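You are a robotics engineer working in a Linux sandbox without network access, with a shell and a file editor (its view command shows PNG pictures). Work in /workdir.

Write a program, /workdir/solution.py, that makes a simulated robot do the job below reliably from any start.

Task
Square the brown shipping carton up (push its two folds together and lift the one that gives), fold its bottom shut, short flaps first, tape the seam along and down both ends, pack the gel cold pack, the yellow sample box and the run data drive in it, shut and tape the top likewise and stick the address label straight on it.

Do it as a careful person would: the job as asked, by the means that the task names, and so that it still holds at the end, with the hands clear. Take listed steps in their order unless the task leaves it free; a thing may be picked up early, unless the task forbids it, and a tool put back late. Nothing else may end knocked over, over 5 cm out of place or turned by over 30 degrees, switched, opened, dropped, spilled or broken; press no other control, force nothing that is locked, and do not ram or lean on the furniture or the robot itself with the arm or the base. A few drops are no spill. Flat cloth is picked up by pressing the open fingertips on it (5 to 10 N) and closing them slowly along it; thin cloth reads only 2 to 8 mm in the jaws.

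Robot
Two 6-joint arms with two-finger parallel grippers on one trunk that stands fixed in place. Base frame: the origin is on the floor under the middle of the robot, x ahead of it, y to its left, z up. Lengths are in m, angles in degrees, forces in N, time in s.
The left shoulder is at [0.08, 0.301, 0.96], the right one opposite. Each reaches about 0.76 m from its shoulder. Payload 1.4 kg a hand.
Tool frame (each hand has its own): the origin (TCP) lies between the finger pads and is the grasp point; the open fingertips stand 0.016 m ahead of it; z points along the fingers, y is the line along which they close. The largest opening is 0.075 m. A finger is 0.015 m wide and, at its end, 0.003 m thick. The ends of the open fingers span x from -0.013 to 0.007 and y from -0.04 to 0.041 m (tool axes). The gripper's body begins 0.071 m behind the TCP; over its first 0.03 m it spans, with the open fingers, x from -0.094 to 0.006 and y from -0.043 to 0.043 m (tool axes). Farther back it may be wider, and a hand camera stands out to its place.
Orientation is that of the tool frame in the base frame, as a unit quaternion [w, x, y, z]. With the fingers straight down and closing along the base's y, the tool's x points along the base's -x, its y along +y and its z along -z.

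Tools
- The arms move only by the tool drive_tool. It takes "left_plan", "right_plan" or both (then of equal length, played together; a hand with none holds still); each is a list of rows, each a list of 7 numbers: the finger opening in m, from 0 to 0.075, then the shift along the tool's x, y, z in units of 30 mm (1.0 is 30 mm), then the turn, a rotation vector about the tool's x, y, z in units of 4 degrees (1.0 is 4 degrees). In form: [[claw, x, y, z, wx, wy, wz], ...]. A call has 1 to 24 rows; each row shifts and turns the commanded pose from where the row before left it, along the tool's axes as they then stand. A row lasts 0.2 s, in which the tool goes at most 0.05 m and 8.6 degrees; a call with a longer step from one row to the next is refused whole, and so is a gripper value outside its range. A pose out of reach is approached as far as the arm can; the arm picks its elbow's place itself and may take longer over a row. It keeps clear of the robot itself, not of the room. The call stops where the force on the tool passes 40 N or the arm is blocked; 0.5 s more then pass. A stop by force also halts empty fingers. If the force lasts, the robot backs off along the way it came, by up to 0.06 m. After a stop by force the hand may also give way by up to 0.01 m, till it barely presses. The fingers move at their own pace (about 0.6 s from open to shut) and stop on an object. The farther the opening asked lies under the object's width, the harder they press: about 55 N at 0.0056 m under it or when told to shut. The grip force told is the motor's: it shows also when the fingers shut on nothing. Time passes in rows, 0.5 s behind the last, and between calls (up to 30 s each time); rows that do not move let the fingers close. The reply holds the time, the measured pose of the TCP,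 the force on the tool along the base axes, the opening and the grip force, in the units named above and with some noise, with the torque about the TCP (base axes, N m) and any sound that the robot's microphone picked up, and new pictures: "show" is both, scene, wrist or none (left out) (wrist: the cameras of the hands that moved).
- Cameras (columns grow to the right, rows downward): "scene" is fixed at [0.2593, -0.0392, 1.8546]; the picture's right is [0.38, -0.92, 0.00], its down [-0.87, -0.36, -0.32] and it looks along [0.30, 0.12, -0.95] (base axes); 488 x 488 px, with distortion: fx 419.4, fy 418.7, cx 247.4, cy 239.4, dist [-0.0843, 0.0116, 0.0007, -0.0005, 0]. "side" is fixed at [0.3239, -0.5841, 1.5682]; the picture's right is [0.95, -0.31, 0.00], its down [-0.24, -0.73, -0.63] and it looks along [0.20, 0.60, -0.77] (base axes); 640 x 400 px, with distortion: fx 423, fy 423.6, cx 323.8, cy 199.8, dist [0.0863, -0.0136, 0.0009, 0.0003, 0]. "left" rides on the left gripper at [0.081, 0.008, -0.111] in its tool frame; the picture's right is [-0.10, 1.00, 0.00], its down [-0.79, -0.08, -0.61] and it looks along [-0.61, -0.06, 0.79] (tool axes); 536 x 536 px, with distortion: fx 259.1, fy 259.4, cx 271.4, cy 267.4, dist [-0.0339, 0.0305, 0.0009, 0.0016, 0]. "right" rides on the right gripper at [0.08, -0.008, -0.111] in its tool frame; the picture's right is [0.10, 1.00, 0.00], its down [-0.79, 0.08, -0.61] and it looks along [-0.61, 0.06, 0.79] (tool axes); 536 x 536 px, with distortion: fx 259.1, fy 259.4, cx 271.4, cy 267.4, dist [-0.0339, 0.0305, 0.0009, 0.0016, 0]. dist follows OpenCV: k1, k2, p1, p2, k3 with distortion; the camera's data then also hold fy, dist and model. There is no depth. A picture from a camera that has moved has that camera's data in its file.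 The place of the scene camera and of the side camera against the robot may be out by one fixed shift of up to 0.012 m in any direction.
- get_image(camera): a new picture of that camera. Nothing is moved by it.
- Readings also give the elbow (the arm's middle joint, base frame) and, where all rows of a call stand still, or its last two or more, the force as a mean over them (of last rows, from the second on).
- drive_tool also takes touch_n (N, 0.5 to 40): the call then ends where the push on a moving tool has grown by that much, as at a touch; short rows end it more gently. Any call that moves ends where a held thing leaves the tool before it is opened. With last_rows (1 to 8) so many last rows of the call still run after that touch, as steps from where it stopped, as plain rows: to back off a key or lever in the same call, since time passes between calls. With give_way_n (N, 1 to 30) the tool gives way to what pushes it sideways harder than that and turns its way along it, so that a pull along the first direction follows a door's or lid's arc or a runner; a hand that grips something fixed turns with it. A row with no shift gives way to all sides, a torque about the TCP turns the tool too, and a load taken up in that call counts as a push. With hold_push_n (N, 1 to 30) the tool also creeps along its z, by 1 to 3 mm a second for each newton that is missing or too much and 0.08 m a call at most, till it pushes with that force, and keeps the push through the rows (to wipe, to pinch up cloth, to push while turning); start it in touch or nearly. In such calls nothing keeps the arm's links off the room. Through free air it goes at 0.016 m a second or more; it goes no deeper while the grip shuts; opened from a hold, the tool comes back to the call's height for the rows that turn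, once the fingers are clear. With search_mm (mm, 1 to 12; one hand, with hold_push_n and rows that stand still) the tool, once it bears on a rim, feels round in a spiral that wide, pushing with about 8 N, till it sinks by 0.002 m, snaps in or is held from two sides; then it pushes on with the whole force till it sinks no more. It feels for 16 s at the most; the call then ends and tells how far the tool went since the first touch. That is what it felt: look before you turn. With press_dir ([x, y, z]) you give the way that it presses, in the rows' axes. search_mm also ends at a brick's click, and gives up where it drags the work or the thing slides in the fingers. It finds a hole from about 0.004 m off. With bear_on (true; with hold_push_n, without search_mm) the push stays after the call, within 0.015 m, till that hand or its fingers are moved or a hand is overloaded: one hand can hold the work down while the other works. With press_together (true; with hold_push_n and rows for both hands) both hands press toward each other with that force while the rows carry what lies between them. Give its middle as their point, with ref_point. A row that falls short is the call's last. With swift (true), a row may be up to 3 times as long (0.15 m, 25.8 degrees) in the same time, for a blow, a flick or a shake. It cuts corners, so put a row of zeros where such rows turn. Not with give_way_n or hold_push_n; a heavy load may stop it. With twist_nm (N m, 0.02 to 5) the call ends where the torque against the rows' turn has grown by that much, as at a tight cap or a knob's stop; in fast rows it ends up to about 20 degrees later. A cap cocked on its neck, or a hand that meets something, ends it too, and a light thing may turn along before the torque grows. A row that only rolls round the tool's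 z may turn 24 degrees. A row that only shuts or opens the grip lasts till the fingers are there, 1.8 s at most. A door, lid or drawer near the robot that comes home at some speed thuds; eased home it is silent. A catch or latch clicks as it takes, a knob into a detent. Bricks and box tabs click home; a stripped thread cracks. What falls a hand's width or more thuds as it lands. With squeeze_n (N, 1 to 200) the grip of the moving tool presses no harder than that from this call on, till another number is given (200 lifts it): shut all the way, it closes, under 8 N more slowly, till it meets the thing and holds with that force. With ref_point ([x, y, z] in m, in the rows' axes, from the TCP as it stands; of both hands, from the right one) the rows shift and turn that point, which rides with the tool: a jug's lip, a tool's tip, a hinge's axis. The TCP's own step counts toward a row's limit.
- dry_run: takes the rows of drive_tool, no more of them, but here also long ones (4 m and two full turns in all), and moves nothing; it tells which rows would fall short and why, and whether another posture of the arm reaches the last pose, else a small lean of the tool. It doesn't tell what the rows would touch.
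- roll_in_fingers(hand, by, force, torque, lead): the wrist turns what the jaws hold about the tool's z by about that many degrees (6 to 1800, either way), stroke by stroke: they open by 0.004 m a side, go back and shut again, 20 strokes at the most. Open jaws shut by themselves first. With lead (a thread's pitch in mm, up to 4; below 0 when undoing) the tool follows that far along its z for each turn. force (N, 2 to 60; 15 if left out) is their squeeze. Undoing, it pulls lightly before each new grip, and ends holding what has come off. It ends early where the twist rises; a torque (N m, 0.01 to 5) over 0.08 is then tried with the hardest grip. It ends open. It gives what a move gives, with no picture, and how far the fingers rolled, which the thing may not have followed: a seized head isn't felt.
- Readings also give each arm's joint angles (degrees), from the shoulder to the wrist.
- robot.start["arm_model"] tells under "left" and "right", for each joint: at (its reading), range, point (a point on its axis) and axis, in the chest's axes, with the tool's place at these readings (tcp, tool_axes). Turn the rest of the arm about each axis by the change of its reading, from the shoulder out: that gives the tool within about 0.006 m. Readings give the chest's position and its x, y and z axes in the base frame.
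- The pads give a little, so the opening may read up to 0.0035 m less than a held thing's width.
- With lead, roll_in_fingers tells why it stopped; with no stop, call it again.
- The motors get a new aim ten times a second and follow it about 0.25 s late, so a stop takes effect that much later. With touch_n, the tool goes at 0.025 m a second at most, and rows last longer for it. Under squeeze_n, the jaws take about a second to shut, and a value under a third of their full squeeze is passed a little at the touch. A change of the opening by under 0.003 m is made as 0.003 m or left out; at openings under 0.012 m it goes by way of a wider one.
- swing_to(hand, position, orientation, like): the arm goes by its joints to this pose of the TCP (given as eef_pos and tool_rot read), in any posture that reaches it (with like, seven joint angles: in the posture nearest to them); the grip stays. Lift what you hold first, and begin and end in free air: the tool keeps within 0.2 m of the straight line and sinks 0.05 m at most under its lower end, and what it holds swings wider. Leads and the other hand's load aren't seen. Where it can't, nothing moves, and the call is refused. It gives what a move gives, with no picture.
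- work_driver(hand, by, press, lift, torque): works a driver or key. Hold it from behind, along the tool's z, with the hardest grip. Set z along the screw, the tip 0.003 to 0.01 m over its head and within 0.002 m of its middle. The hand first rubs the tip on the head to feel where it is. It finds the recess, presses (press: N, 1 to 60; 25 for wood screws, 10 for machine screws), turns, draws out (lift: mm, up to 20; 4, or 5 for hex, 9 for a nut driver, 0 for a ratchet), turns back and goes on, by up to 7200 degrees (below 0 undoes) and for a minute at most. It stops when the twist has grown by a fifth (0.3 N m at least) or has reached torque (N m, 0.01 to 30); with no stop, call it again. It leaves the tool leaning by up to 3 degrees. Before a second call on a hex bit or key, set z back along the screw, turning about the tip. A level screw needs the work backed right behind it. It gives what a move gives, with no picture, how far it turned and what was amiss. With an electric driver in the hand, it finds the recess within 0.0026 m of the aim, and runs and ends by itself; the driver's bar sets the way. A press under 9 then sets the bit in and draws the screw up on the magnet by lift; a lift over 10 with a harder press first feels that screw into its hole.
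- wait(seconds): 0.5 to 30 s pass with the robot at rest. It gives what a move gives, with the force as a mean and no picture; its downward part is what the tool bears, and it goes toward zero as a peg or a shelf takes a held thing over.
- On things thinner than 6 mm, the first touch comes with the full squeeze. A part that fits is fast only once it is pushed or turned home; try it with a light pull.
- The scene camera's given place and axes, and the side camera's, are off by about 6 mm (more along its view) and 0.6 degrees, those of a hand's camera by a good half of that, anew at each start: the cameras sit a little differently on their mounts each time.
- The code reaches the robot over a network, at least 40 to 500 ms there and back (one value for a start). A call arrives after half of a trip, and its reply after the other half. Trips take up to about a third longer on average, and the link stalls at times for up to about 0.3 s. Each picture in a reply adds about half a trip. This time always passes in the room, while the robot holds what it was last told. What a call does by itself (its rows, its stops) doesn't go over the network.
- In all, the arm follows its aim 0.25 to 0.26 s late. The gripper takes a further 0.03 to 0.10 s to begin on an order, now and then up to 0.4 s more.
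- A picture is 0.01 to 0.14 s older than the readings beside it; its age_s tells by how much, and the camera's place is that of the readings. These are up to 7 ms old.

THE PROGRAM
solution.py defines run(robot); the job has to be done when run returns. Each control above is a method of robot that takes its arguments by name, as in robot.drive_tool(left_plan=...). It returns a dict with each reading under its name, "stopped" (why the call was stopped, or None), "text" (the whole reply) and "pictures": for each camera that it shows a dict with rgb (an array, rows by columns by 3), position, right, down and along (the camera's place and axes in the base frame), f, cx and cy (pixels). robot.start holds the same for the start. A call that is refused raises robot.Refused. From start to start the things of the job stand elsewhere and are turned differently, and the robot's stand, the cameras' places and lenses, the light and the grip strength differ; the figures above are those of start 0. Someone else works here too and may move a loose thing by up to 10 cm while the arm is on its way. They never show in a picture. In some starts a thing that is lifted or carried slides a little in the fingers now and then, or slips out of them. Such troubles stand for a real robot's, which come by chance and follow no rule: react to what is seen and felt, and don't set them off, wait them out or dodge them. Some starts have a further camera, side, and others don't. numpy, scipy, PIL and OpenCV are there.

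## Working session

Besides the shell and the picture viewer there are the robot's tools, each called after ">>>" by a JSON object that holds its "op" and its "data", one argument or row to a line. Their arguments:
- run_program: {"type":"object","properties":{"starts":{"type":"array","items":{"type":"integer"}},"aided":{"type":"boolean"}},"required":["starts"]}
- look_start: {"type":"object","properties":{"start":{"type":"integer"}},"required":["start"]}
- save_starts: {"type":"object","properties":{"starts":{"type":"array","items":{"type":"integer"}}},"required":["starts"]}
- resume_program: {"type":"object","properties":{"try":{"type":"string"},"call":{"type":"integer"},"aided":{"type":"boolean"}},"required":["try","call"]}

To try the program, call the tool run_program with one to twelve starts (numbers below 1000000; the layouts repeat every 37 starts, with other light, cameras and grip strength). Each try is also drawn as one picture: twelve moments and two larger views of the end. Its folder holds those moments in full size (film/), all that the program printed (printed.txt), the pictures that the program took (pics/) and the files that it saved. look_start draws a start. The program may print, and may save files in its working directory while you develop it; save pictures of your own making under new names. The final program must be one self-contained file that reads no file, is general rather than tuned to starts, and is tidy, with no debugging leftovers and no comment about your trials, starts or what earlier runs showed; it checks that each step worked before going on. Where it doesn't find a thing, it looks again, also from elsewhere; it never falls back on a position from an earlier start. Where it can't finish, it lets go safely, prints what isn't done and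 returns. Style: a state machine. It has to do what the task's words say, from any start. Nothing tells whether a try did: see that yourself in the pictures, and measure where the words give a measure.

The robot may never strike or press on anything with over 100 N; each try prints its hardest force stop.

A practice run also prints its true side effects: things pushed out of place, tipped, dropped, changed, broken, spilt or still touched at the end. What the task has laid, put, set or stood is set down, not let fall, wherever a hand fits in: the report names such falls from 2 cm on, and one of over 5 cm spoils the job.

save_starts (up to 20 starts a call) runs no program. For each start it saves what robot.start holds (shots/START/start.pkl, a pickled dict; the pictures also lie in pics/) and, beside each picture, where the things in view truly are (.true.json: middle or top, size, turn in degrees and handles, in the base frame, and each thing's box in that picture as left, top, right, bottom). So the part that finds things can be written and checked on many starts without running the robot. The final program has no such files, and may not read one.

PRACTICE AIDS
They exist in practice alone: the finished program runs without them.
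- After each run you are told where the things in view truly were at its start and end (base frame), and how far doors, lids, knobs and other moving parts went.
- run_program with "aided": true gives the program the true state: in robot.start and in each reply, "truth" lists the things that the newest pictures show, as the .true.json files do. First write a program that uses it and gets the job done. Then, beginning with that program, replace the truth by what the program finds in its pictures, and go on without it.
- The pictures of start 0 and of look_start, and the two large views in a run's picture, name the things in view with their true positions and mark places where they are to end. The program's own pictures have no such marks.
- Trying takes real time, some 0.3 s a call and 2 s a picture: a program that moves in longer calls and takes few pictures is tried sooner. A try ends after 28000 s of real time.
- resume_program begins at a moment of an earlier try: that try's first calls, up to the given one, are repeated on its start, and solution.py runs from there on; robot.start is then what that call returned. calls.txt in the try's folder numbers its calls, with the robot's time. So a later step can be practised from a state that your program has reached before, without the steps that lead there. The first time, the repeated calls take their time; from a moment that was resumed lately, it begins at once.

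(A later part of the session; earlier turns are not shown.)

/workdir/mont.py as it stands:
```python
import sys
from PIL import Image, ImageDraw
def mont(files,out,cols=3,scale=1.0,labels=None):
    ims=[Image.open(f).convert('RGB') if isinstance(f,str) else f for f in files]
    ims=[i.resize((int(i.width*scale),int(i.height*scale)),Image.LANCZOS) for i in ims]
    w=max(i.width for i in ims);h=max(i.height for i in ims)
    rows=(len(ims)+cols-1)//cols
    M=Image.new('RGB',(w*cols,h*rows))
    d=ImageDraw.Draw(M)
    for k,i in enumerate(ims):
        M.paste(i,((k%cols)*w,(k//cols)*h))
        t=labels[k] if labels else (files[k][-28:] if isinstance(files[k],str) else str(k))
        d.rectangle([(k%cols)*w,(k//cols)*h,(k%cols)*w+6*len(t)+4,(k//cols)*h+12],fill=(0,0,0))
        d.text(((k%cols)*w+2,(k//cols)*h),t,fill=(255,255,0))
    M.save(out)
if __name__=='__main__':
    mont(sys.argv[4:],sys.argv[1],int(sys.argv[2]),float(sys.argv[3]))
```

```bash
cd /workdir; cat src/job.py src/bench.py
```

```text
class Job:
    """The state machine: each state does one step, checks it, and names the next state."""

    def __init__(self, robot):
        self.bench = bench = Bench(robot)
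        self.arms, self.mover, self.folder, self.gun = bench.arms, Mover(bench), Folder(bench), Gun(bench)
        self.squarer, self.taper, self.packer, self.labeller = Squarer(bench), Taper(bench, self.gun), Packer(bench), Labeller(bench)
        self.visits, self.broken_off, self.uncreased, self.setbacks = Counter(), None, SIDES, 0
        self.to_do = ["square the carton up", "shut and tape its bottom", *("pack the " + name for name in GOODS),
                      "shut and tape its top", "stick the label on", "put the tape gun back"]

    def tick_off(self, part):
        if part in self.to_do:
            self.to_do.remove(part)
            self.visits, self.setbacks = Counter(), 0

    def survey(self):
        self.bench.survey()
        return "square"

    def square(self):
        angle = self.bench.carton.angles[0]
        if angle < 30:
            self.squarer.make_room()
            self.squarer.open(min(1.3, 0.9 + 0.1 * self.visits["square"]))
        elif angle < 84:
            self.squarer.bend()
        else:
            self.tick_off("square the carton up")
            return "stand_up"
        return "square"

    def foldable(self, x):
        """How well the open tube stands at a spot for its first folds."""
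        return min(self.folder.plan(Inverted(x, (0,) * 4), SHORT, locking)[0] for locking in (True, False))

    def stand_up(self):
        lying = self.bench.carton
        goal, _ = self.mover.station(lambda x: min(self.foldable(x), self.mover.plan_tip(x)[0]), range(-10, 41, 5))
        self.mover.tip(goal)
        return "lock_walls" if self.bench.see_carton(Inverted(goal, (0,) * 4), lying).HEIGHT else "square"

    def lock_walls(self):
        """The short flaps are bent in between the long ones, where they keep the walls square."""
        self.mover.bring(self.foldable, range(-10, 41, 5))
        self.folder.fold(SHORT, vec(66, 66))
        return "lock_walls" if self.bench.carton.is_loose() else "short_flaps"

    def short_flaps(self):
        """The short flaps are bent far in, so that they spring back no higher than level."""
        box = self.bench.carton
        next_up = SIDES if box.LEGS else self.uncreased[-1:]
        if not box.LEGS and self.packer.jutting(next_up[0])[0] > self.free_jut():
            return "shift_goods"
        self.mover.bring(lambda x: self.folder.plan(box._replace(spot=x), SHORT)[0], range(-10, 41, 5))
        reached = self.folder.fold(SHORT, vec(*(158 if side in next_up else 118 for side in SIDES)))
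        lacks = np.maximum(151 - reached, np.minimum(82 - self.bench.carton.flaps(SHORT), 8))
        self.uncreased = [side for side, lack in zip(SIDES, lacks) if side in self.uncreased and lack > 3 * self.setbacks]
        self.setbacks += any(side in self.uncreased for side in next_up)
        return "short_flaps" if self.uncreased else "long_flaps"

    def free_jut(self):
        """How far the goods may reach from the middle toward a short flap that is to swing past it."""
        return 0.049 - 0.005 * self.setbacks

    def shift_goods(self):
        box, (_, name) = self.bench.carton, self.packer.jutting(self.uncreased[-1])
        self.mover.bring(lambda x: min(1.5 * self.packer.plan_shift(box._replace(spot=x), self.packer.tops[name])[0],
                                       self.folder.plan(box._replace(spot=x), SHORT)[0]), range(-10, 41, 5))
        self.packer.shift(self.uncreased[-1], self.free_jut())
        return "short_flaps"

    def long_flaps(self):
        box = self.bench.carton
        self.mover.bring(lambda x: min(self.taper.plan(box._replace(spot=x))[0], self.folder.plan(box._replace(spot=x), LONG)[0]),
                         range(42, 82, 3), self.taper.limits)
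        if self.bench.carton.flaps(LONG).min() > 36:
            return "take_gun"
        jammed = self.folder.fold(LONG, vec(90, 90)).min() < 60 and self.bench.carton.flaps(LONG).max() < 25
        self.uncreased, self.setbacks = SIDES, self.setbacks + jammed
        return "short_flaps" if jammed else "long_flaps"

    def take_gun(self):
        """A gun that can't be taken the other way round where it lies is first laid where it can."""
        if self.gun.park is None:
            self.gun.find_park()
        if self.gun.in_hand() or self.gun.ratings(self.bench.sight("tape gun", "right")[None], REVERSED).max() < 0:
            self.gun.lay(self.gun.park)
            return "take_gun"
        self.gun.take(REVERSED)
        return "tape"

    def tape(self):
        if not self.gun.in_hand():
            return "take_gun"
        self.gun.measure()
        if self.gun.droop() > Gun.MOST_DROOP or self.taper.plan(self.bench.carton)[0] < -0.05 * self.visits["tape"]:
            self.gun.lay(self.gun.park)
            return "long_flaps"
        self.taper.tape()
        return "park_gun"

    def park_gun(self):
        self.gun.lay(self.gun.park)
        box = self.bench.see_carton()
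        if box.flaps(LONG).min() < 70 or not self.taper.holds():
            return "long_flaps"
        self.tick_off("shut and tape its " + ("bottom" if box.LEGS else "top"))
        return "turn_over" if box.LEGS else "take_label"

    def handy(self, x):
        """How well the open carton stands at a spot for being packed and for its first folds."""
        box = Upright(x, (0,) * 4)
        return min(self.packer.rating(box), self.folder.plan(box, SHORT)[0])

    def turn_over(self):
        """Lifted between two fingertips near its open end, the carton swings upright by its own weight."""
        box, grips = self.bench.carton, both(lambda side: on_wall(SHORT[side], -0.033, -SIGN[side] * 0.007))
        lift, land = TABLE + vec(0.1825, Upright.HEIGHT + 0.033) - apply(box.frame, grips["left"][0])[2]
        self.mover.bring(lambda x: self.mover.plan(grips, x, lift, land, box._replace(spot=x))[0], range(10, 46, 5))
        goal, _ = self.mover.station(lambda x: min(0.55 + 0.3 * self.handy(x), self.mover.plan(grips, x, lift, land)[0]),
                                     range(-10, 66, 5))
        self.mover.convey(grips, goal, 6.5, lift, land)
        self.bench.note_carton(Upright(goal, (0,) * 4))
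        return "turn_over" if self.bench.see_way_up().LEGS else "pack"

    def pack(self):
        for name in self.packer.contents():
            self.tick_off("pack the " + name)
        if len(self.packer.packed) == len(GOODS):
            self.packer.see_tops()
            return "short_flaps"
        if "left" in self.bench.held:
            self.packer.place()
        else:
            self.mover.bring(self.handy, range(-10, 41, 5))
            self.bench.stand_aside("right")
            self.packer.fetch()
        return "pack"

    def take_label(self):
        box, pinch = self.bench.carton, self.labeller.plan_draw()[1]
        self.mover.bring(lambda x: self.labeller.plan(box._replace(spot=x), pinch)[0], range(10, 82, 5))
        self.labeller.draw()
        return "lay_label"

    def lay_label(self):
        if self.labeller.lay(1.2 ** (self.visits["lay_label"] - 1)):
            return "stick_label"
        return "lay_label" if "right" in self.bench.held else "take_label"

    def stick_label(self):
        self.labeller.stick()
        if self.labeller.on_carton() is None:
            self.labeller.hold(self.labeller.pinch)
            return "lay_label"
        self.tick_off("stick the label on")
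        return "tidy"

    def tidy(self):
        self.bench.stand_aside("left")
        if not self.gun.put_back():
            return "tidy"
        self.tick_off("put the tape gun back")
        self.bench.stand_aside("right")
        return "done"

    def recover(self):
        self.bench.withdraw()
        if self.bench.carton is not None:
            self.bench.see_carton()
        return self.broken_off

    def step(self, state):
        self.visits[state] += 1
        if self.visits[state] > 12:
            raise GiveUp("the step %s didn't succeed" % state)
        try:
            return getattr(self, state)()
        except Again as reason:
            log('!! again', str(reason)); DEV['again'] -= 1 #D
            if DEV['again'] < 0: raise #D
            if state != "recover":
                self.broken_off = state
            return "recover"

    def give_up(self):
        """Set down whatever is held and leave with open hands, as far as each of these can still be done."""
        for act in (self.bench.withdraw, self.packer.put_back, self.tidy, *(lambda side=side: self.bench.let_go(side, 0.075) for side in SIDES)):
            try:
                act()
            except (GiveUp, Again, self.arms.robot.Refused) as reason:
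                print("While letting go:", reason)


def run(robot):
    job, state = Job(robot), "survey"
    try:
        while state != "done":
            state = job.step(state)
        print("The carton is packed, taped and labelled.")
    except (GiveUp, robot.Refused) as reason:
        job.give_up()
        print("Stopped because %s. Not done: %s." % (reason, ", ".join(job.to_do) or "nothing"))


class Bench:
    """The arms, the cameras and what is known of the things on the table."""

    def __init__(self, robot):
        FAULTS.update(both(lambda side: np.zeros(12)))
        self.room = Room()
        self.arms = Arms(robot, self.room)
        self.eyes = Eyes(self.arms)
        self.things, self.places, self.held, self.views = dict(THINGS), {}, {}, []
        self.carton, self.brink, self.doubted = None, None, False
        self.room.put("table", pose((0.7, 0, TABLE - 0.05)), (1.1, 2, 0.1))
        self.room.put("unseen low", pose((0.7, 0, TABLE)), (1, 2, 0.2))
        self.room.put("unseen far", pose((1.1, 0, TABLE)), (1, 2, 0.56))

    def note(self, name, F):
        self.places[name] = F
        self.room.swap(name, [(F @ pose(middle), size) for middle, size in self.things[name].bulk])

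    def note_carton(self, carton):
        self.carton = carton
        self.room.swap("carton", carton.blocks())

    def take_up(self, side, name, held, balls, weight=0.0, middle=(0, 0, 0), tip=None):
        """Note a thing as held: its frame in the tool's, and in its own frame its bulk, middle and working point."""
        self.held[side] = name, held
        self.room.drop(name)
        self.arms.carry(side, [(*apply(held, ball[:3]), ball[3]) for ball in balls], weight, apply(held, middle),
                        TIP if tip is None else apply(held, tip))

    def let_go(self, side, opening):
        self.held.pop(side, None)
        self.arms.carry(side)
        self.arms.trim[side] = np.zeros(6)
        self.arms.relax(side)
        self.arms.grip(side, opening, squeeze_n=200)

    def withdraw(self):
        """Note where a thing has slipped out, and lift both hands off whatever they are near."""
        arms, lifts, targets = self.arms, np.arange(0, 0.23, 0.02), {}
        for side in filter(arms.emptied, SIDES):
            name, held = self.held.pop(side)
            arms.carry(side)
            self.note(name, on_table(spot(arms.at(side) @ held)))
        for side in SIDES:
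            if side not in self.held and arms.width(side) > arms.claw[side] + 0.001:
                self.let_go(side, 0.07)
            T = np.array([moved(arms.at(side), lift * UP) for lift in lifts])
            Q, margin = ik_rows(side, T)
            gap = np.minimum(self.room.clearance(side, Q, arms.width(side)), 0.03)
            targets[side] = T[np.argmax(gap - lifts / 50 - (margin < min(0, margin[0])))]
        arms.move(targets, 0.012)

    def floor_room(self, spots, footprint, overhang, skip=()):
        """For each spot, how far the points of a footprint keep from other things and from hanging too far over."""
        points = footprint @ spins(2, spots[:, 2]).transpose(0, 2, 1) + frames(spots)[:, None, :3, 3]
        inside = apply(inv(self.brink), points)[..., 0] + overhang
        return np.minimum(self.room.distance(points, ("table", "carton") + skip), inside).min(1)

    def stand_aside(self, *sides):
        self.arms.go({side: aside(side) for side in sides})

    def look_at(self, point, sides, distance, swerve=0.0, dip=60.0):
        targets, balls = {}, both(self.arms.balls)
        for side in sides:
            other = balls[other_side(side)] if targets or len(sides) == 1 else None
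            targets[side] = self.eyes.lookout(side, point, distance, -swerve * SIGN[side], dip, other)
            balls[side] = self.room.posed(side, targets[side], 0.075)
        self.arms.go(targets)
        return self.eyes.look(*sides)

    def calibrate(self):
        """Find the flat carton and measure the arms and cameras against it."""
        for swerve in (10, 30, -10):
            views = self.look_at(vec(0.45, 0.05, TABLE), SIDES, 0.45, swerve)
            self.stand_aside(*SIDES)
            before = self.eyes.overview()
            sightings = (find(some, THINGS["flat carton"], vec(0.45, 0.1, 0), vec(0.25, 0.3, 70))
                         for some in (before, views[:1], views[1:]))
            carton = next((F for F in sightings if F is not None), None)
            if carton is None:
                continue
            for side in SIDES:
                views += self.eyes.tour(side, apply(carton, (0, -0.085, 0.01)), 6)
                self.stand_aside(side)
            after = self.eyes.overview()
            shifted = changed(before, after, "lit card", apply(carton, rectangle(-0.2, 0.2, -0.35, 0.18, 0)))
            log('carton', spot(carton), shifted) #D
            carton = None if shifted else self.eyes.calibrate(views + after, carton)
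            if carton is not None:
                self.note_carton(find_carton(views + after, Tube(spot(carton), (2,)))[0])
                return views + after
        raise GiveUp("the flat carton wasn't seen well enough")

    def survey(self):
        views = self.calibrate()
        self.room.fence_pole()
        self.brink, fixed = find_brink(views), views[-len(self.eyes.fixed):]
        log('brink', spot(self.brink), *find_brink.last) #D
        areas = [(["leaflet"], SIDES, vec(0.7, 0.1, 0), vec(0.2, 0.3, 35)),
                 (list(GOODS), ["left"], vec(0.45, 0.5, 0), vec(0.3, 0.3, 90)),
                 (["tape gun", "address label"], ["right"], vec(0.42, -0.36, 0), vec(0.27, 0.3, 50))]
        for names, sides, centre, span in areas:
            for swerve, dip in ((10, 70), (35, 60), (-25, 60)):
                near = self.look_at(vec(*centre[:2], TABLE), sides, 0.48, swerve, dip)
                for name in names:
                    F = find(fixed + near, THINGS[name], centre, span)
                    self.told(name, F) #D
                    if F is not None:
                        self.note(name, F)
                names = [name for name in names if name not in self.places]
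                if not names:
                    break
            else:
                raise GiveUp("the %s wasn't found" % names[0])
        self.note("tool board", self.places["address label"])
        self.note("goods board", self.places["yellow sample box"])
        self.room.drop("unseen")

    def overview_of(self, name):
        """The fixed cameras' pictures, with the carton masked out where it stands before a thing."""
        views = self.eyes.overview()
        for view in views:
            if np.linalg.norm((view.T - self.carton.frame)[:3, 3]) < np.linalg.norm((view.T - self.places.get(name, view.T))[:3, 3]):
                view.clear &= ~view.cover(self.carton.polygons())
        return views

    def sight(self, name, side):
        """Look at a thing from near by, with the hand that is to take it; farther round if it isn't there.
        In the end, allow that it may have tumbled over in a fall."""
        centre, near, self.things[name] = spot(self.places[name]), [], THINGS[name]
        for swerve, dip, distance, span in ((0, 75, 0.3, (0.02, 0.02, 15)), (0, 75, 0.45, (0.13, 0.13, 180)),
                                            (35, 60, 0.48, (0.2, 0.2, 180)), (-35, 60, 0.48, (0.2, 0.2, 180))):
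            near += self.look_at(self.places[name][:3, 3], [side], distance, swerve, dip)
            for views in (near[-1:] + self.overview_of(name), near[-1:]):
                F = find(views, THINGS[name], centre, vec(*span))
                self.told(name, F) #D
                if F is not None:
                    self.note(name, F)
                    return F
        lies = [THINGS[name]] + (GOODS[name].tumbled() if name in GOODS else [])
        F, _, self.things[name] = max(((*match(near, thing, centre, vec(*span)), thing) for thing in lies), key=lambda fit: fit[1])
        log('tumbled', _, self.things[name][:3] if name in GOODS else '') #D
        if F is None:
            raise GiveUp("the %s wasn't found again" % name)
        self.note(name, F)
        return F

    def see_carton(self, *guesses):
        """Look at the carton with all cameras and note which of the guesses it is, and where."""
        guesses, views = guesses or [self.carton], []
        for swerve, dip in ((25, 45), (0, 60), (45, 35)):
            free = [side for side in SIDES if not len(self.room.load[side])]
            views += self.look_at(guesses[0].polygons().mean((0, 1)), free, 0.47, swerve, dip) + self.eyes.overview()
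            for span in (None, vec(0.13, 0.13, 50)):
                carton, share = max((find_carton(views, guess, span) for guess in guesses), key=lambda found: found[1])
                carton, share = find_carton(views, carton)
                self.told_carton(carton, share) #D
                if share > (0.65 if span is None else 0.5):
                    self.note_carton(carton)
                    self.views = views
                    return carton
        raise GiveUp("the carton wasn't recognised")

    def see_way_up(self):
        """With one end open, the carton's outline is alike whichever way it lies; its tape tells which."""
        wrong = [shape(self.carton.spot, (90,) * 4) for shape in (Inverted, Toppled, ToppledAway)]
        x = self.see_carton(self.carton, *wrong).spot
        fits = [find_carton(self.views, guess._replace(spot=x))[0] for guess in (Upright(x, (0,) * 4), *wrong)]
        faces = [sum(bool(shows_tape(self.views, fit, face)) for face in TAPED) for fit in fits[1:]]
        self.note_carton(find_carton(self.views, fits[np.argmax([0, *faces])])[0])
        self.told_carton(self.carton, max(faces)) #D
        return self.carton

    def approach(self, targets, name="carton"):
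        """Go to poses close to a thing, and make sure that it is still there. A doubt is raised only once in a row."""
        self.arms.go(targets)
        marks, x = (card_marks(self.carton), self.carton.spot) if name == "carton" else (self.things[name].marks, spot(self.places[name]))
        views = self.overview_of(name) + self.eyes.look(*targets)
        here, best = (search(views, marks, x, span, (0.02, 15))[1] for span in (vec(0.005, 0.005, 2), vec(0.11, 0.11, 30)))
        log('glance', name, 'p%d' % DEV['pic'], here, best) #D
        self.doubted = best > 1.1 * here and not self.doubted
        if self.doubted:
            raise Again("the %s has been moved" % name)
```

View /workdir/runs/123_start301/film.png

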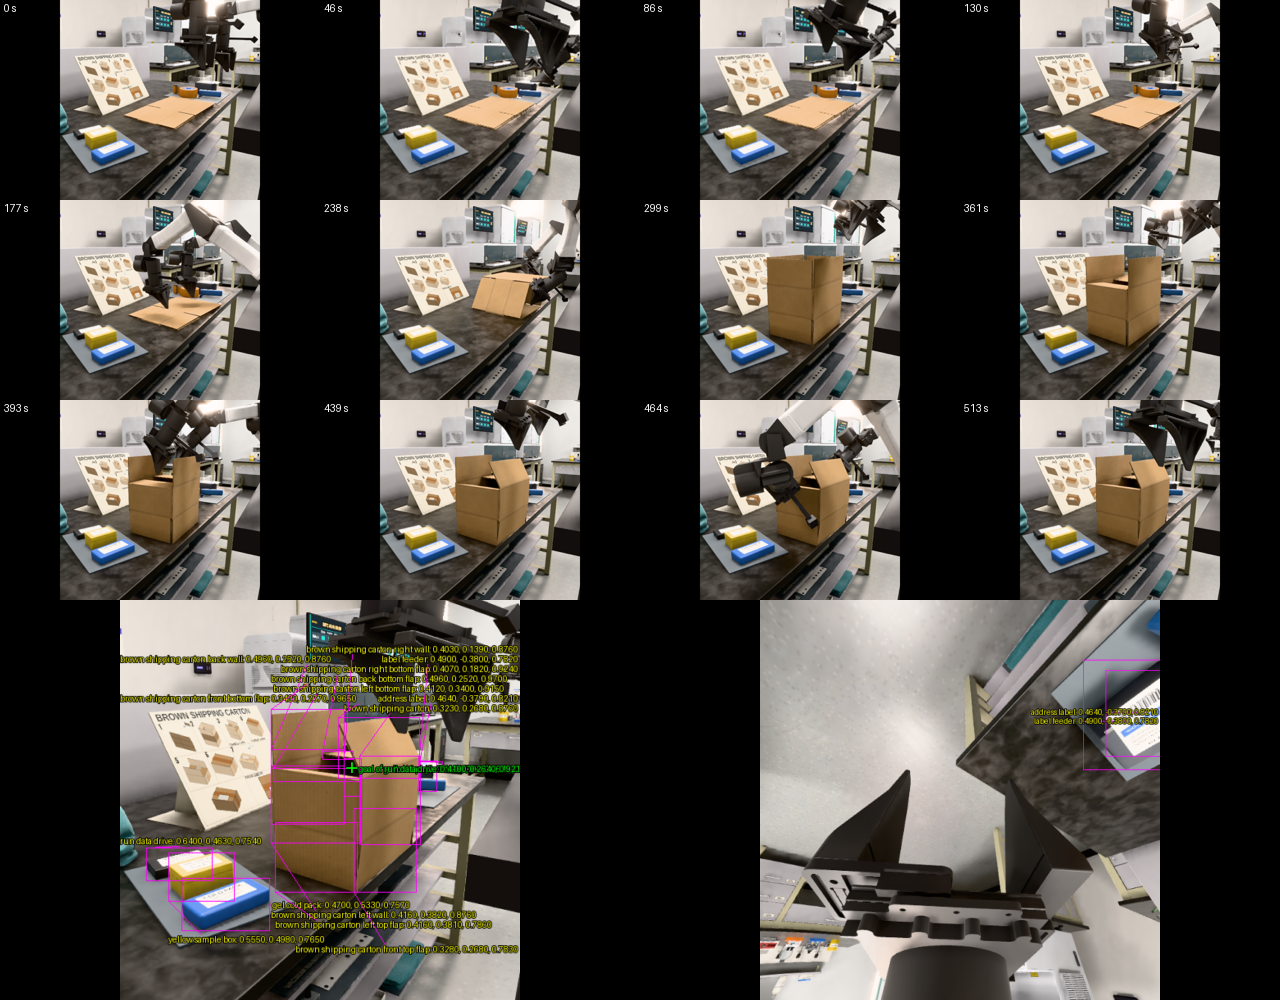

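```bash
cd /workdir; sed -n 235,370p runs/123_start301/calls.txt | cut -c1-170; ls runs/123_start301/pics | tail -80 | tr '\n' ' '
```

```text
235 347.0 s drive_tool
236 349.1 s wait
237 352.7 s drive_tool
238 358.2 s drive_tool
239 360.4 s drive_tool
240 360.6 s get_image
241 360.7 s get_image
242 360.9 s get_image
243 361.0 s get_image
244 367.9 s drive_tool
245 369.1 s drive_tool
246 369.2 s get_image
247 369.4 s get_image
248 369.5 s get_image
249 369.7 s get_image
250 370.7 s drive_tool
251 371.6 s drive_tool
252 373.6 s drive_tool
253 376.0 s drive_tool
254 377.0 s drive_tool
255 379.6 s drive_tool
256 381.0 s drive_tool
257 386.5 s drive_tool
258 389.7 s drive_tool
259 389.8 s get_image
260 390.0 s get_image
261 390.1 s get_image
262 390.3 s get_image
263 393.1 s drive_tool
264 393.2 s get_image
265 393.4 s get_image
266 393.5 s get_image
267 393.8 s get_image
268 394.8 s drive_tool
269 396.0 s drive_tool
270 397.0 s drive_tool
271 398.0 s drive_tool
272 399.0 s drive_tool
273 400.0 s drive_tool
274 401.0 s drive_tool
275 402.3 s drive_tool
276 403.1 s drive_tool
277 403.9 s drive_tool
278 404.8 s drive_tool
279 405.8 s drive_tool
280 407.0 s drive_tool
281 408.1 s drive_tool
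282 408.9 s drive_tool
283 409.7 s drive_tool
284 411.9 s wait
285 415.1 s drive_tool
286 418.1 s drive_tool
287 418.2 s get_image
288 418.4 s get_image
289 418.5 s get_image
290 418.7 s get_image
291 424.2 s drive_tool
292 424.3 s get_image
293 424.4 s get_image
294 424.6 s get_image
295 424.7 s get_image
296 425.7 s drive_tool
297 426.5 s drive_tool
298 428.5 s drive_tool
299 430.8 s drive_tool
300 431.8 s drive_tool
301 434.5 s drive_tool
302 435.9 s drive_tool
303 438.9 s drive_tool
304 439.0 s get_image
305 439.2 s get_image
306 439.3 s get_image
307 439.5 s get_image
308 443.5 s drive_tool
309 443.6 s get_image
310 443.8 s get_image
311 443.9 s get_image
312 444.1 s get_image
313 445.0 s drive_tool
314 445.8 s drive_tool
315 448.1 s drive_tool
316 450.3 s drive_tool
317 451.3 s drive_tool
318 454.3 s drive_tool
319 455.7 s drive_tool
320 459.2 s drive_tool
321 459.3 s get_image
322 459.4 s get_image
323 459.6 s get_image
324 459.8 s get_image
325 463.9 s drive_tool
326 464.0 s get_image
327 464.2 s get_image
328 464.4 s get_image
329 464.5 s get_image
330 465.4 s drive_tool
331 466.3 s drive_tool
332 468.5 s drive_tool
333 470.7 s drive_tool
334 471.7 s drive_tool
335 474.7 s drive_tool
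336 476.1 s drive_tool
337 479.4 s drive_tool
338 479.4 s get_image
339 479.6 s get_image
340 479.8 s get_image
341 479.9 s get_image
342 484.0 s drive_tool
343 484.1 s get_image
344 484.2 s get_image
345 484.4 s get_image
346 484.6 s get_image
347 485.5 s drive_tool
348 486.3 s drive_tool
349 487.1 s drive_tool
350 489.3 s drive_tool
351 491.5 s drive_tool
352 492.5 s drive_tool
353 495.5 s drive_tool
354 496.9 s drive_tool
355 500.6 s drive_tool
356 500.7 s get_image
357 500.8 s get_image
358 501.0 s get_image
359 501.1 s get_image
360 502.4 s drive_tool
361 505.0 s drive_tool
362 509.0 s drive_tool
363 509.8 s drive_tool
364 511.0 s drive_tool
365 511.8 s drive_tool
366 513.0 s drive_tool
293_scene.json 293_scene.png 294_side.json 294_side.png 295_left.json 295_left.png 296_right.json 296_right.png 317_left.json 317_left.png 318_right.json 318_right.png 319_scene.json 319_scene.png 320_side.json 320_side.png 322_scene.json 322_scene.png 323_side.json 323_side.png 324_left.json 324_left.png 325_right.json 325_right.png 334_left.json 334_left.png 335_right.json 335_right.png 336_scene.json 336_scene.png 337_side.json 337_side.png 339_scene.json 339_scene.png 340_side.json 340_side.png 341_left.json 341_left.png 342_right.json 342_right.png 351_left.json 351_left.png 352_right.json 352_right.png 353_scene.json 353_scene.png 354_side.json 354_side.png 356_scene.json 356_scene.png 357_side.json 357_side.png 358_left.json 358_left.png 359_right.json 359_right.png 368_left.json 368_left.png 369_right.json 369_right.png 370_scene.json 370_scene.png 371_side.json 371_side.png 373_scene.json 373_scene.png 374_side.json 374_side.png 375_left.json 375_left.png 376_right.json 376_right.png 386_left.json 386_left.png 387_right.json 387_right.png 388_scene.json 388_scene.png 389_side.json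 389_side.png 
```

```bash
cd /workdir; cat src/rig.py; for s in 293 294 295 296 297 298 299 300 301 302 303 304; do echo $s $(grep -c swing_to runs/123_start$s/calls.txt) $(wc -l < runs/123_start$s/calls.txt); done
```

```text
class GiveUp(Exception):
    """The job can't be carried on."""


    """A step has to be begun anew."""


def read_pose(reply, side):
    w, x, y, z = reply[side + "_tool_rot"]
    return pose(reply[side + "_eef_pos"], Rotation.from_quat([x, y, z, w]).as_matrix())


def other_side(side):
    return SIDES[side == "left"]


def both(make):
    return {side: make(side) for side in SIDES}


def aside(side):
    return pose((0.2, 0.52 * SIGN[side], 1.02), aim(60 * SIGN[side], 10))


def paces(A, B, step, turn):
    """In how many steps of at most this length and turn one pose is reached from the other."""
    D = inv(A) @ B
    return max(1, math.ceil(max(np.linalg.norm(D[:3, 3]) / step, angle_of(D[:3, :3]) / turn) - 1e-6))


class Arms:
    """Moves both arms through poses in the base frame, allowing for their softness and friction."""

    def __init__(self, robot, room):
        self.robot, self.room, self.reply = robot, room, robot.start
        self.told, self.sent = both(self.joints), both(lambda side: read_pose(self.reply, side))
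        self.claw = both(lambda side: 0.075)
        self.tip = both(lambda side: TIP)
        self.weight = both(lambda side: (0.0, TIP))
        self.lead = both(lambda side: np.zeros(6))
        self.trim = both(lambda side: np.zeros(6))
        self.unsure = set()
        self.heard = []

    def at(self, side):
        return fk(side, self.joints(side))

    def aimed(self, side):
        return fk(side, self.told[side])

    def force(self, side):
        return np.array(self.reply[side + "_wrist_force"], float)

    def width(self, side):
        return self.reply[side + "_grip_width"]

    def joints(self, side):
        return np.delete(self.reply[side + "_joint angles"], 2)

    def balls(self, side):
        return self.room.balls(side, self.joints(side), self.width(side))

    def point(self, side, T=None):
        """Where the working point of a hand is: the fingers' ends or the tip of what it holds."""
        return apply(self.at(side) if T is None else T, self.tip[side])

    def carry(self, side, balls=(), weight=0.0, middle=TIP, tip=TIP):
        """Note what a hand holds, in its tool frame."""
        self.room.load[side] = np.reshape(balls, (-1, 4))
        self.weight[side], self.tip[side] = (weight, middle), tip

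    def emptied(self, side):
        return self.weight[side][0] > 0 and self.width(side) < 0.012

    def call(self, name, **arguments):
        reply = getattr(self.robot, name)(**arguments)
        self.heard += [line for line in reply["text"].split("\n") if "heard" in line]
        if name != "get_image":
            self.reply = reply
        return reply

    def past_friction(self, side, q):
        """A command, led on by the dead band of each joint in the way that the joint turns."""
        band = STICTION * (1 + 0.12 * self.weight[side][0])
        self.lead[side] = np.clip(self.lead[side] + 2 * (q - self.told[side]), -band, band)
        self.told[side] = q
        return fk(side, np.clip(q + self.lead[side], Q_LOW + vec(0, 0, 24, 0, 0, 0), Q_HIGH), AS_READ)

    def row(self, side, T):
        step, self.sent[side] = inv(self.sent[side]) @ T, T
        return [float(v) for v in (self.claw[side], *(step[:3, 3] / 0.03), *(np.degrees(rotvec(step[:3, :3])) / 4))]

    def note_halt(self, sides, marks):
        """After a row that fell short, the command is where that row got to; after a stop, it is where the hands are."""
        shortfalls = re.findall(r"(left|right) hand out of reach.*?\(row (\d+):.*?short by ([\d.]+) m", self.reply["text"])
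        if shortfalls and not self.reply["stopped"]:
            row = int(shortfalls[0][1])
            (told, sent), (self.told, self.sent) = marks[row - 1:row + 1]
            for side, _, lack in shortfalls:
                share = min(1, (float(lack) + 0.0005) / (np.linalg.norm((self.sent[side] - sent[side])[:3, 3]) + 1e-9))
                self.told[side] = self.told[side] + share * (told[side] - self.told[side])
                self.sent[side] = blend(self.sent[side], sent[side], share)
        else:
            for side in sides:
                self.told[side], self.sent[side] = self.joints(side), read_pose(self.reply, side)
        self.unsure.update(SIDES)

    def play(self, paths, **options):
        """One row for each set of joint angles. False if the arms were stopped or fell short."""
        rows, marks = {side: [] for side in paths}, [(dict(self.told), dict(self.sent))]
        for i in range(max(len(path) for path in paths.values())):
            legs = {side: (self.sent[side], self.past_friction(side, path[min(i, len(path) - 1)]))
                    for side, path in paths.items()}
            count = max(paces(a, b, 0.0495, 8.5) for a, b in legs.values())
            for k in range(count):
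                for side, (a, b) in legs.items():
                    rows[side].append(self.row(side, blend(a, b, (k + 1) / count)))
                marks.append((dict(self.told), dict(self.sent)))
        for first in range(0, len(marks) - 1, 24):
            reply = self.call("drive_tool", **{side + "_plan": rows[side][first:first + 24] for side in rows}, **options)
            short = reply["stopped"] or "out of reach" in reply["text"]
            if short:
                self.note_halt(paths, marks[first:])
            if "left the tool" in reply["text"] and any(weight for weight, _ in self.weight.values()):
                self.hold(1.5)
            if any(map(self.emptied, SIDES)):
                raise Again("a thing has slipped out of the fingers")
            if short:
                return False
        return True

    def braced(self, side, q, force=(0, 0, 0)):
        """What to tell the soft joints so that they stand at q with their load, the working point pushing with a force."""
        (weight, middle), T = self.weight[side], fk(side, q)
        loads = [(np.asarray(force, float), self.point(side, T)), (weight * UP, apply(T, middle))]
        wrench = sum(np.r_[f, np.cross(p - T[:3, 3], f)] for f, p in loads)
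        return q + self.trim[side] + np.degrees(jacobian(side, q).T @ wrench / STIFFNESS)

    def command(self, side, T, force=(0, 0, 0)):
        return fk(side, self.braced(side, ik(side, T)[0], force))

    def move(self, targets, step=0.02, turn=6.0, **options):
        """Straight through a pose or a list of poses for each hand, keeping pace; a pose may come with a force."""
        stages = {side: [self.command(side, *(t if isinstance(t, tuple) else (t,))) for t in (T if isinstance(T, list) else [T])]
                  for side, T in targets.items()}
        paths = {side: [self.aimed(side)] for side in stages}
        for i in range(max(len(poses) for poses in stages.values())):
            legs = {side: (paths[side][-1], poses[min(i, len(poses) - 1)]) for side, poses in stages.items()}
            count = max(paces(a, b, step, turn) for a, b in legs.values())
            for side, (a, b) in legs.items():
                paths[side] += [blend(a, b, (k + 1) / count) for k in range(count)]
        arrived = self.play({side: ik_rows(side, np.array(path[1:]))[0] for side, path in paths.items()}, **options)
        if not arrived and any(words in self.reply["text"] for words in ("passed its limit", "was blocked")):
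            raise Again("a hand met something hard")
        return arrived

    def left_over(self, targets):
        return {side: self.point(side, T) - self.point(side) for side, T in targets.items()}

    def settle(self, targets, within=0.003, tries=2):
        """In free air, bring the hands to these poses as the readings have them."""
        self.move(targets)
        for _ in range(tries):
            astray = {side: targets[side] for side, v in self.left_over(targets).items() if np.linalg.norm(v) > within}
            if not astray:
                break
            for side, T in astray.items():
                self.trim[side] += 0.8 * np.clip(ik(side, T)[0] - self.joints(side), -3, 3)
            self.move(astray)

    def spring(self, side):
        """The force with which the working point bears on things, judged by how far the joints lag."""
        q = self.joints(side)
        free = self.braced(side, q)
        give = np.array([self.braced(side, q, f) - free for f in np.eye(3)]) / STICTION
        return np.linalg.solve(give @ give.T + 0.005 * np.eye(3), give @ ((self.told[side] - free) / STICTION))

    def softness(self, side, way):
        """How far the working point yields along a way for each newton."""
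        q = self.joints(side)
        return np.radians(self.braced(side, q, way) - self.braced(side, q)) ** 2 @ STIFFNESS

    def push(self, targets, ways, least, most, step=0.012):
        """Toward a pose for each hand, its push along a way kept between two forces. Gives the way left to go."""
        stages = {}
        for side, T in targets.items():
            way = unit(ways[side])
            push, soft = np.clip(self.spring(side) @ way, least, most), self.softness(side, way)
            ahead = self.left_over(targets)[side] @ way
            stages[side] = moved(T, way * (np.clip(ahead, (least - push) * soft, (most - push) * soft) - ahead)), push * way
        self.move(stages, step)
        return {side: v @ unit(ways[side]) for side, v in self.left_over(targets).items()}

    def follow(self, targets, most):
        """To a pose for each hand, keeping up the force that it meets, to a limit. Gives the longest way left."""
        forces = {side: self.spring(side) for side in targets}
        self.move({side: (targets[side], f * min(1, most / (np.linalg.norm(f) + 1e-9))) for side, f in forces.items()}, 0.012)
        return max(np.linalg.norm(v) for v in self.left_over(targets).values())

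    def relax(self, *sides):
        self.move({side: self.at(side) for side in sides}, 0.012)

    def hold(self, seconds):
        self.call("wait", seconds=max(0.5, seconds))

    def grip(self, side, opening, **options):
        self.claw[side] = opening
        return self.play({side: [self.told[side]]}, **options)

    def anchor(self, side):
        """After a stop the commanded pose is known only roughly: set it afresh, in free air."""
        q = np.clip(ik(side, self.sent[side], AS_READ)[0], Q_LOW + 1, Q_HIGH - 1)
        T = fk(side, q, AS_READ)
        x, y, z, w = Rotation.from_matrix(T[:3, :3]).as_quat()
        try:
            self.call("swing_to", hand=side, position=T[:3, 3].tolist(), orientation=[w, x, y, z],
                      like=np.insert(q, 2, 0).tolist())
        except self.robot.Refused:
            return
        self.sent[side] = T
        self.unsure.discard(side)

    def route(self, side, goal, speed):
        start = np.clip(self.joints(side), Q_LOW, Q_HIGH)
        opening = max(self.claw[side], self.width(side))
        nodes = self.room.route(side, start, ik(side, goal)[0], opening, self.balls(other_side(side)))
        if nodes is None:
            return None
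        Q = np.vstack([np.linspace(a, b, int(np.abs(b - a).max() / 0.5) + 2) for a, b in zip(nodes, nodes[1:])])
        T = arm_points(side, Q)[4]
        turns = np.degrees(np.linalg.norm(rotvec(T[1:, :3, :3] @ T[:-1, :3, :3].transpose(0, 2, 1)), axis=1))
        effort = np.maximum.reduce([np.linalg.norm(np.diff(T[:, :3, 3], axis=0), axis=1) / 0.042, turns / 7.2,
                                    np.abs(np.diff(Q, axis=0)).max(1) / 10])
        gone = np.r_[0, np.cumsum(effort * (1 + 0.1 * self.weight[side][0]) / speed + 1e-9)]
        strides = np.minimum(1, 0.3 * np.arange(math.ceil(gone[-1] + 1.2), 0, -1))
        marks = gone[-1] * np.cumsum(strides) / strides.sum()
        return np.column_stack([np.interp(marks, gone, Q[:, j]) for j in range(6)])

    def go(self, targets, speed=1.0):
        """Through free air to a pose for each hand, round whatever is in the way; an arm makes way for the other."""
        stuck = self.travel(targets, speed)
        if stuck:
            log('!! making way for', stuck) #D
            other = other_side(stuck)
            if any(self.travel(some, speed) for some in ({other: aside(other)}, {stuck: targets[stuck]}, targets)):
                raise Again("there is no free way for the %s arm" % stuck)

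    def travel(self, targets, speed):
        """Gives an arm for which there is no way, if any."""
        targets, stops = dict(targets), 0
        while targets:
            routes = {side: self.route(side, T, speed) for side, T in targets.items()}
            routes = {side: Q for side, Q in routes.items() if Q is not None}
            if not routes:
                return min(targets)
            if len(routes) == 2:
                count = max(len(Q) for Q in routes.values())
                left, right = (routes[side][np.minimum(np.arange(count), len(routes[side]) - 1)] for side in SIDES)
                moving = self.room.balls("right", right, self.claw["right"])
                if self.room.clearance("left", left, self.claw["left"], moving, skip=("",)).min() < 0.02 or stops:
                    del routes[SIDES[stops - 1]]
            for side in routes:
                self.trim[side] = np.zeros(6)
            arrived = self.play({side: [self.braced(side, q) for q in Q] for side, Q in routes.items()})
            if not arrived and any(paces(self.at(side), targets[side], 0.02, 6) > 1 for side in routes):
                stops, speed = stops + 1, speed * 0.6
                if stops == 3:
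                    raise Again("an arm was stopped on its way")
                continue
            for side in routes:
                del targets[side]
                if side in self.unsure:
                    self.anchor(side)
        return None
293 2 817
294 4 734
295 0 763
296 0 839
297 4 826
298 0 792
299 2 760
300 2 818
301 0 366
302 2 795
303 6 998
304 4 774
```

```bash
cd /workdir; ls runs/123_start301/pics | grep scene.png | tail -16 | tr '\n' ' '; python3 mont.py v/a.png 4 0.9 $(ls runs/123_start301/pics/*_scene.png | tail -12)
```

```text
215_scene.png 233_scene.png 236_scene.png 270_scene.png 274_scene.png 290_scene.png 293_scene.png 319_scene.png 322_scene.png 336_scene.png 339_scene.png 353_scene.png 356_scene.png 370_scene.png 373_scene.png 388_scene.png 
```

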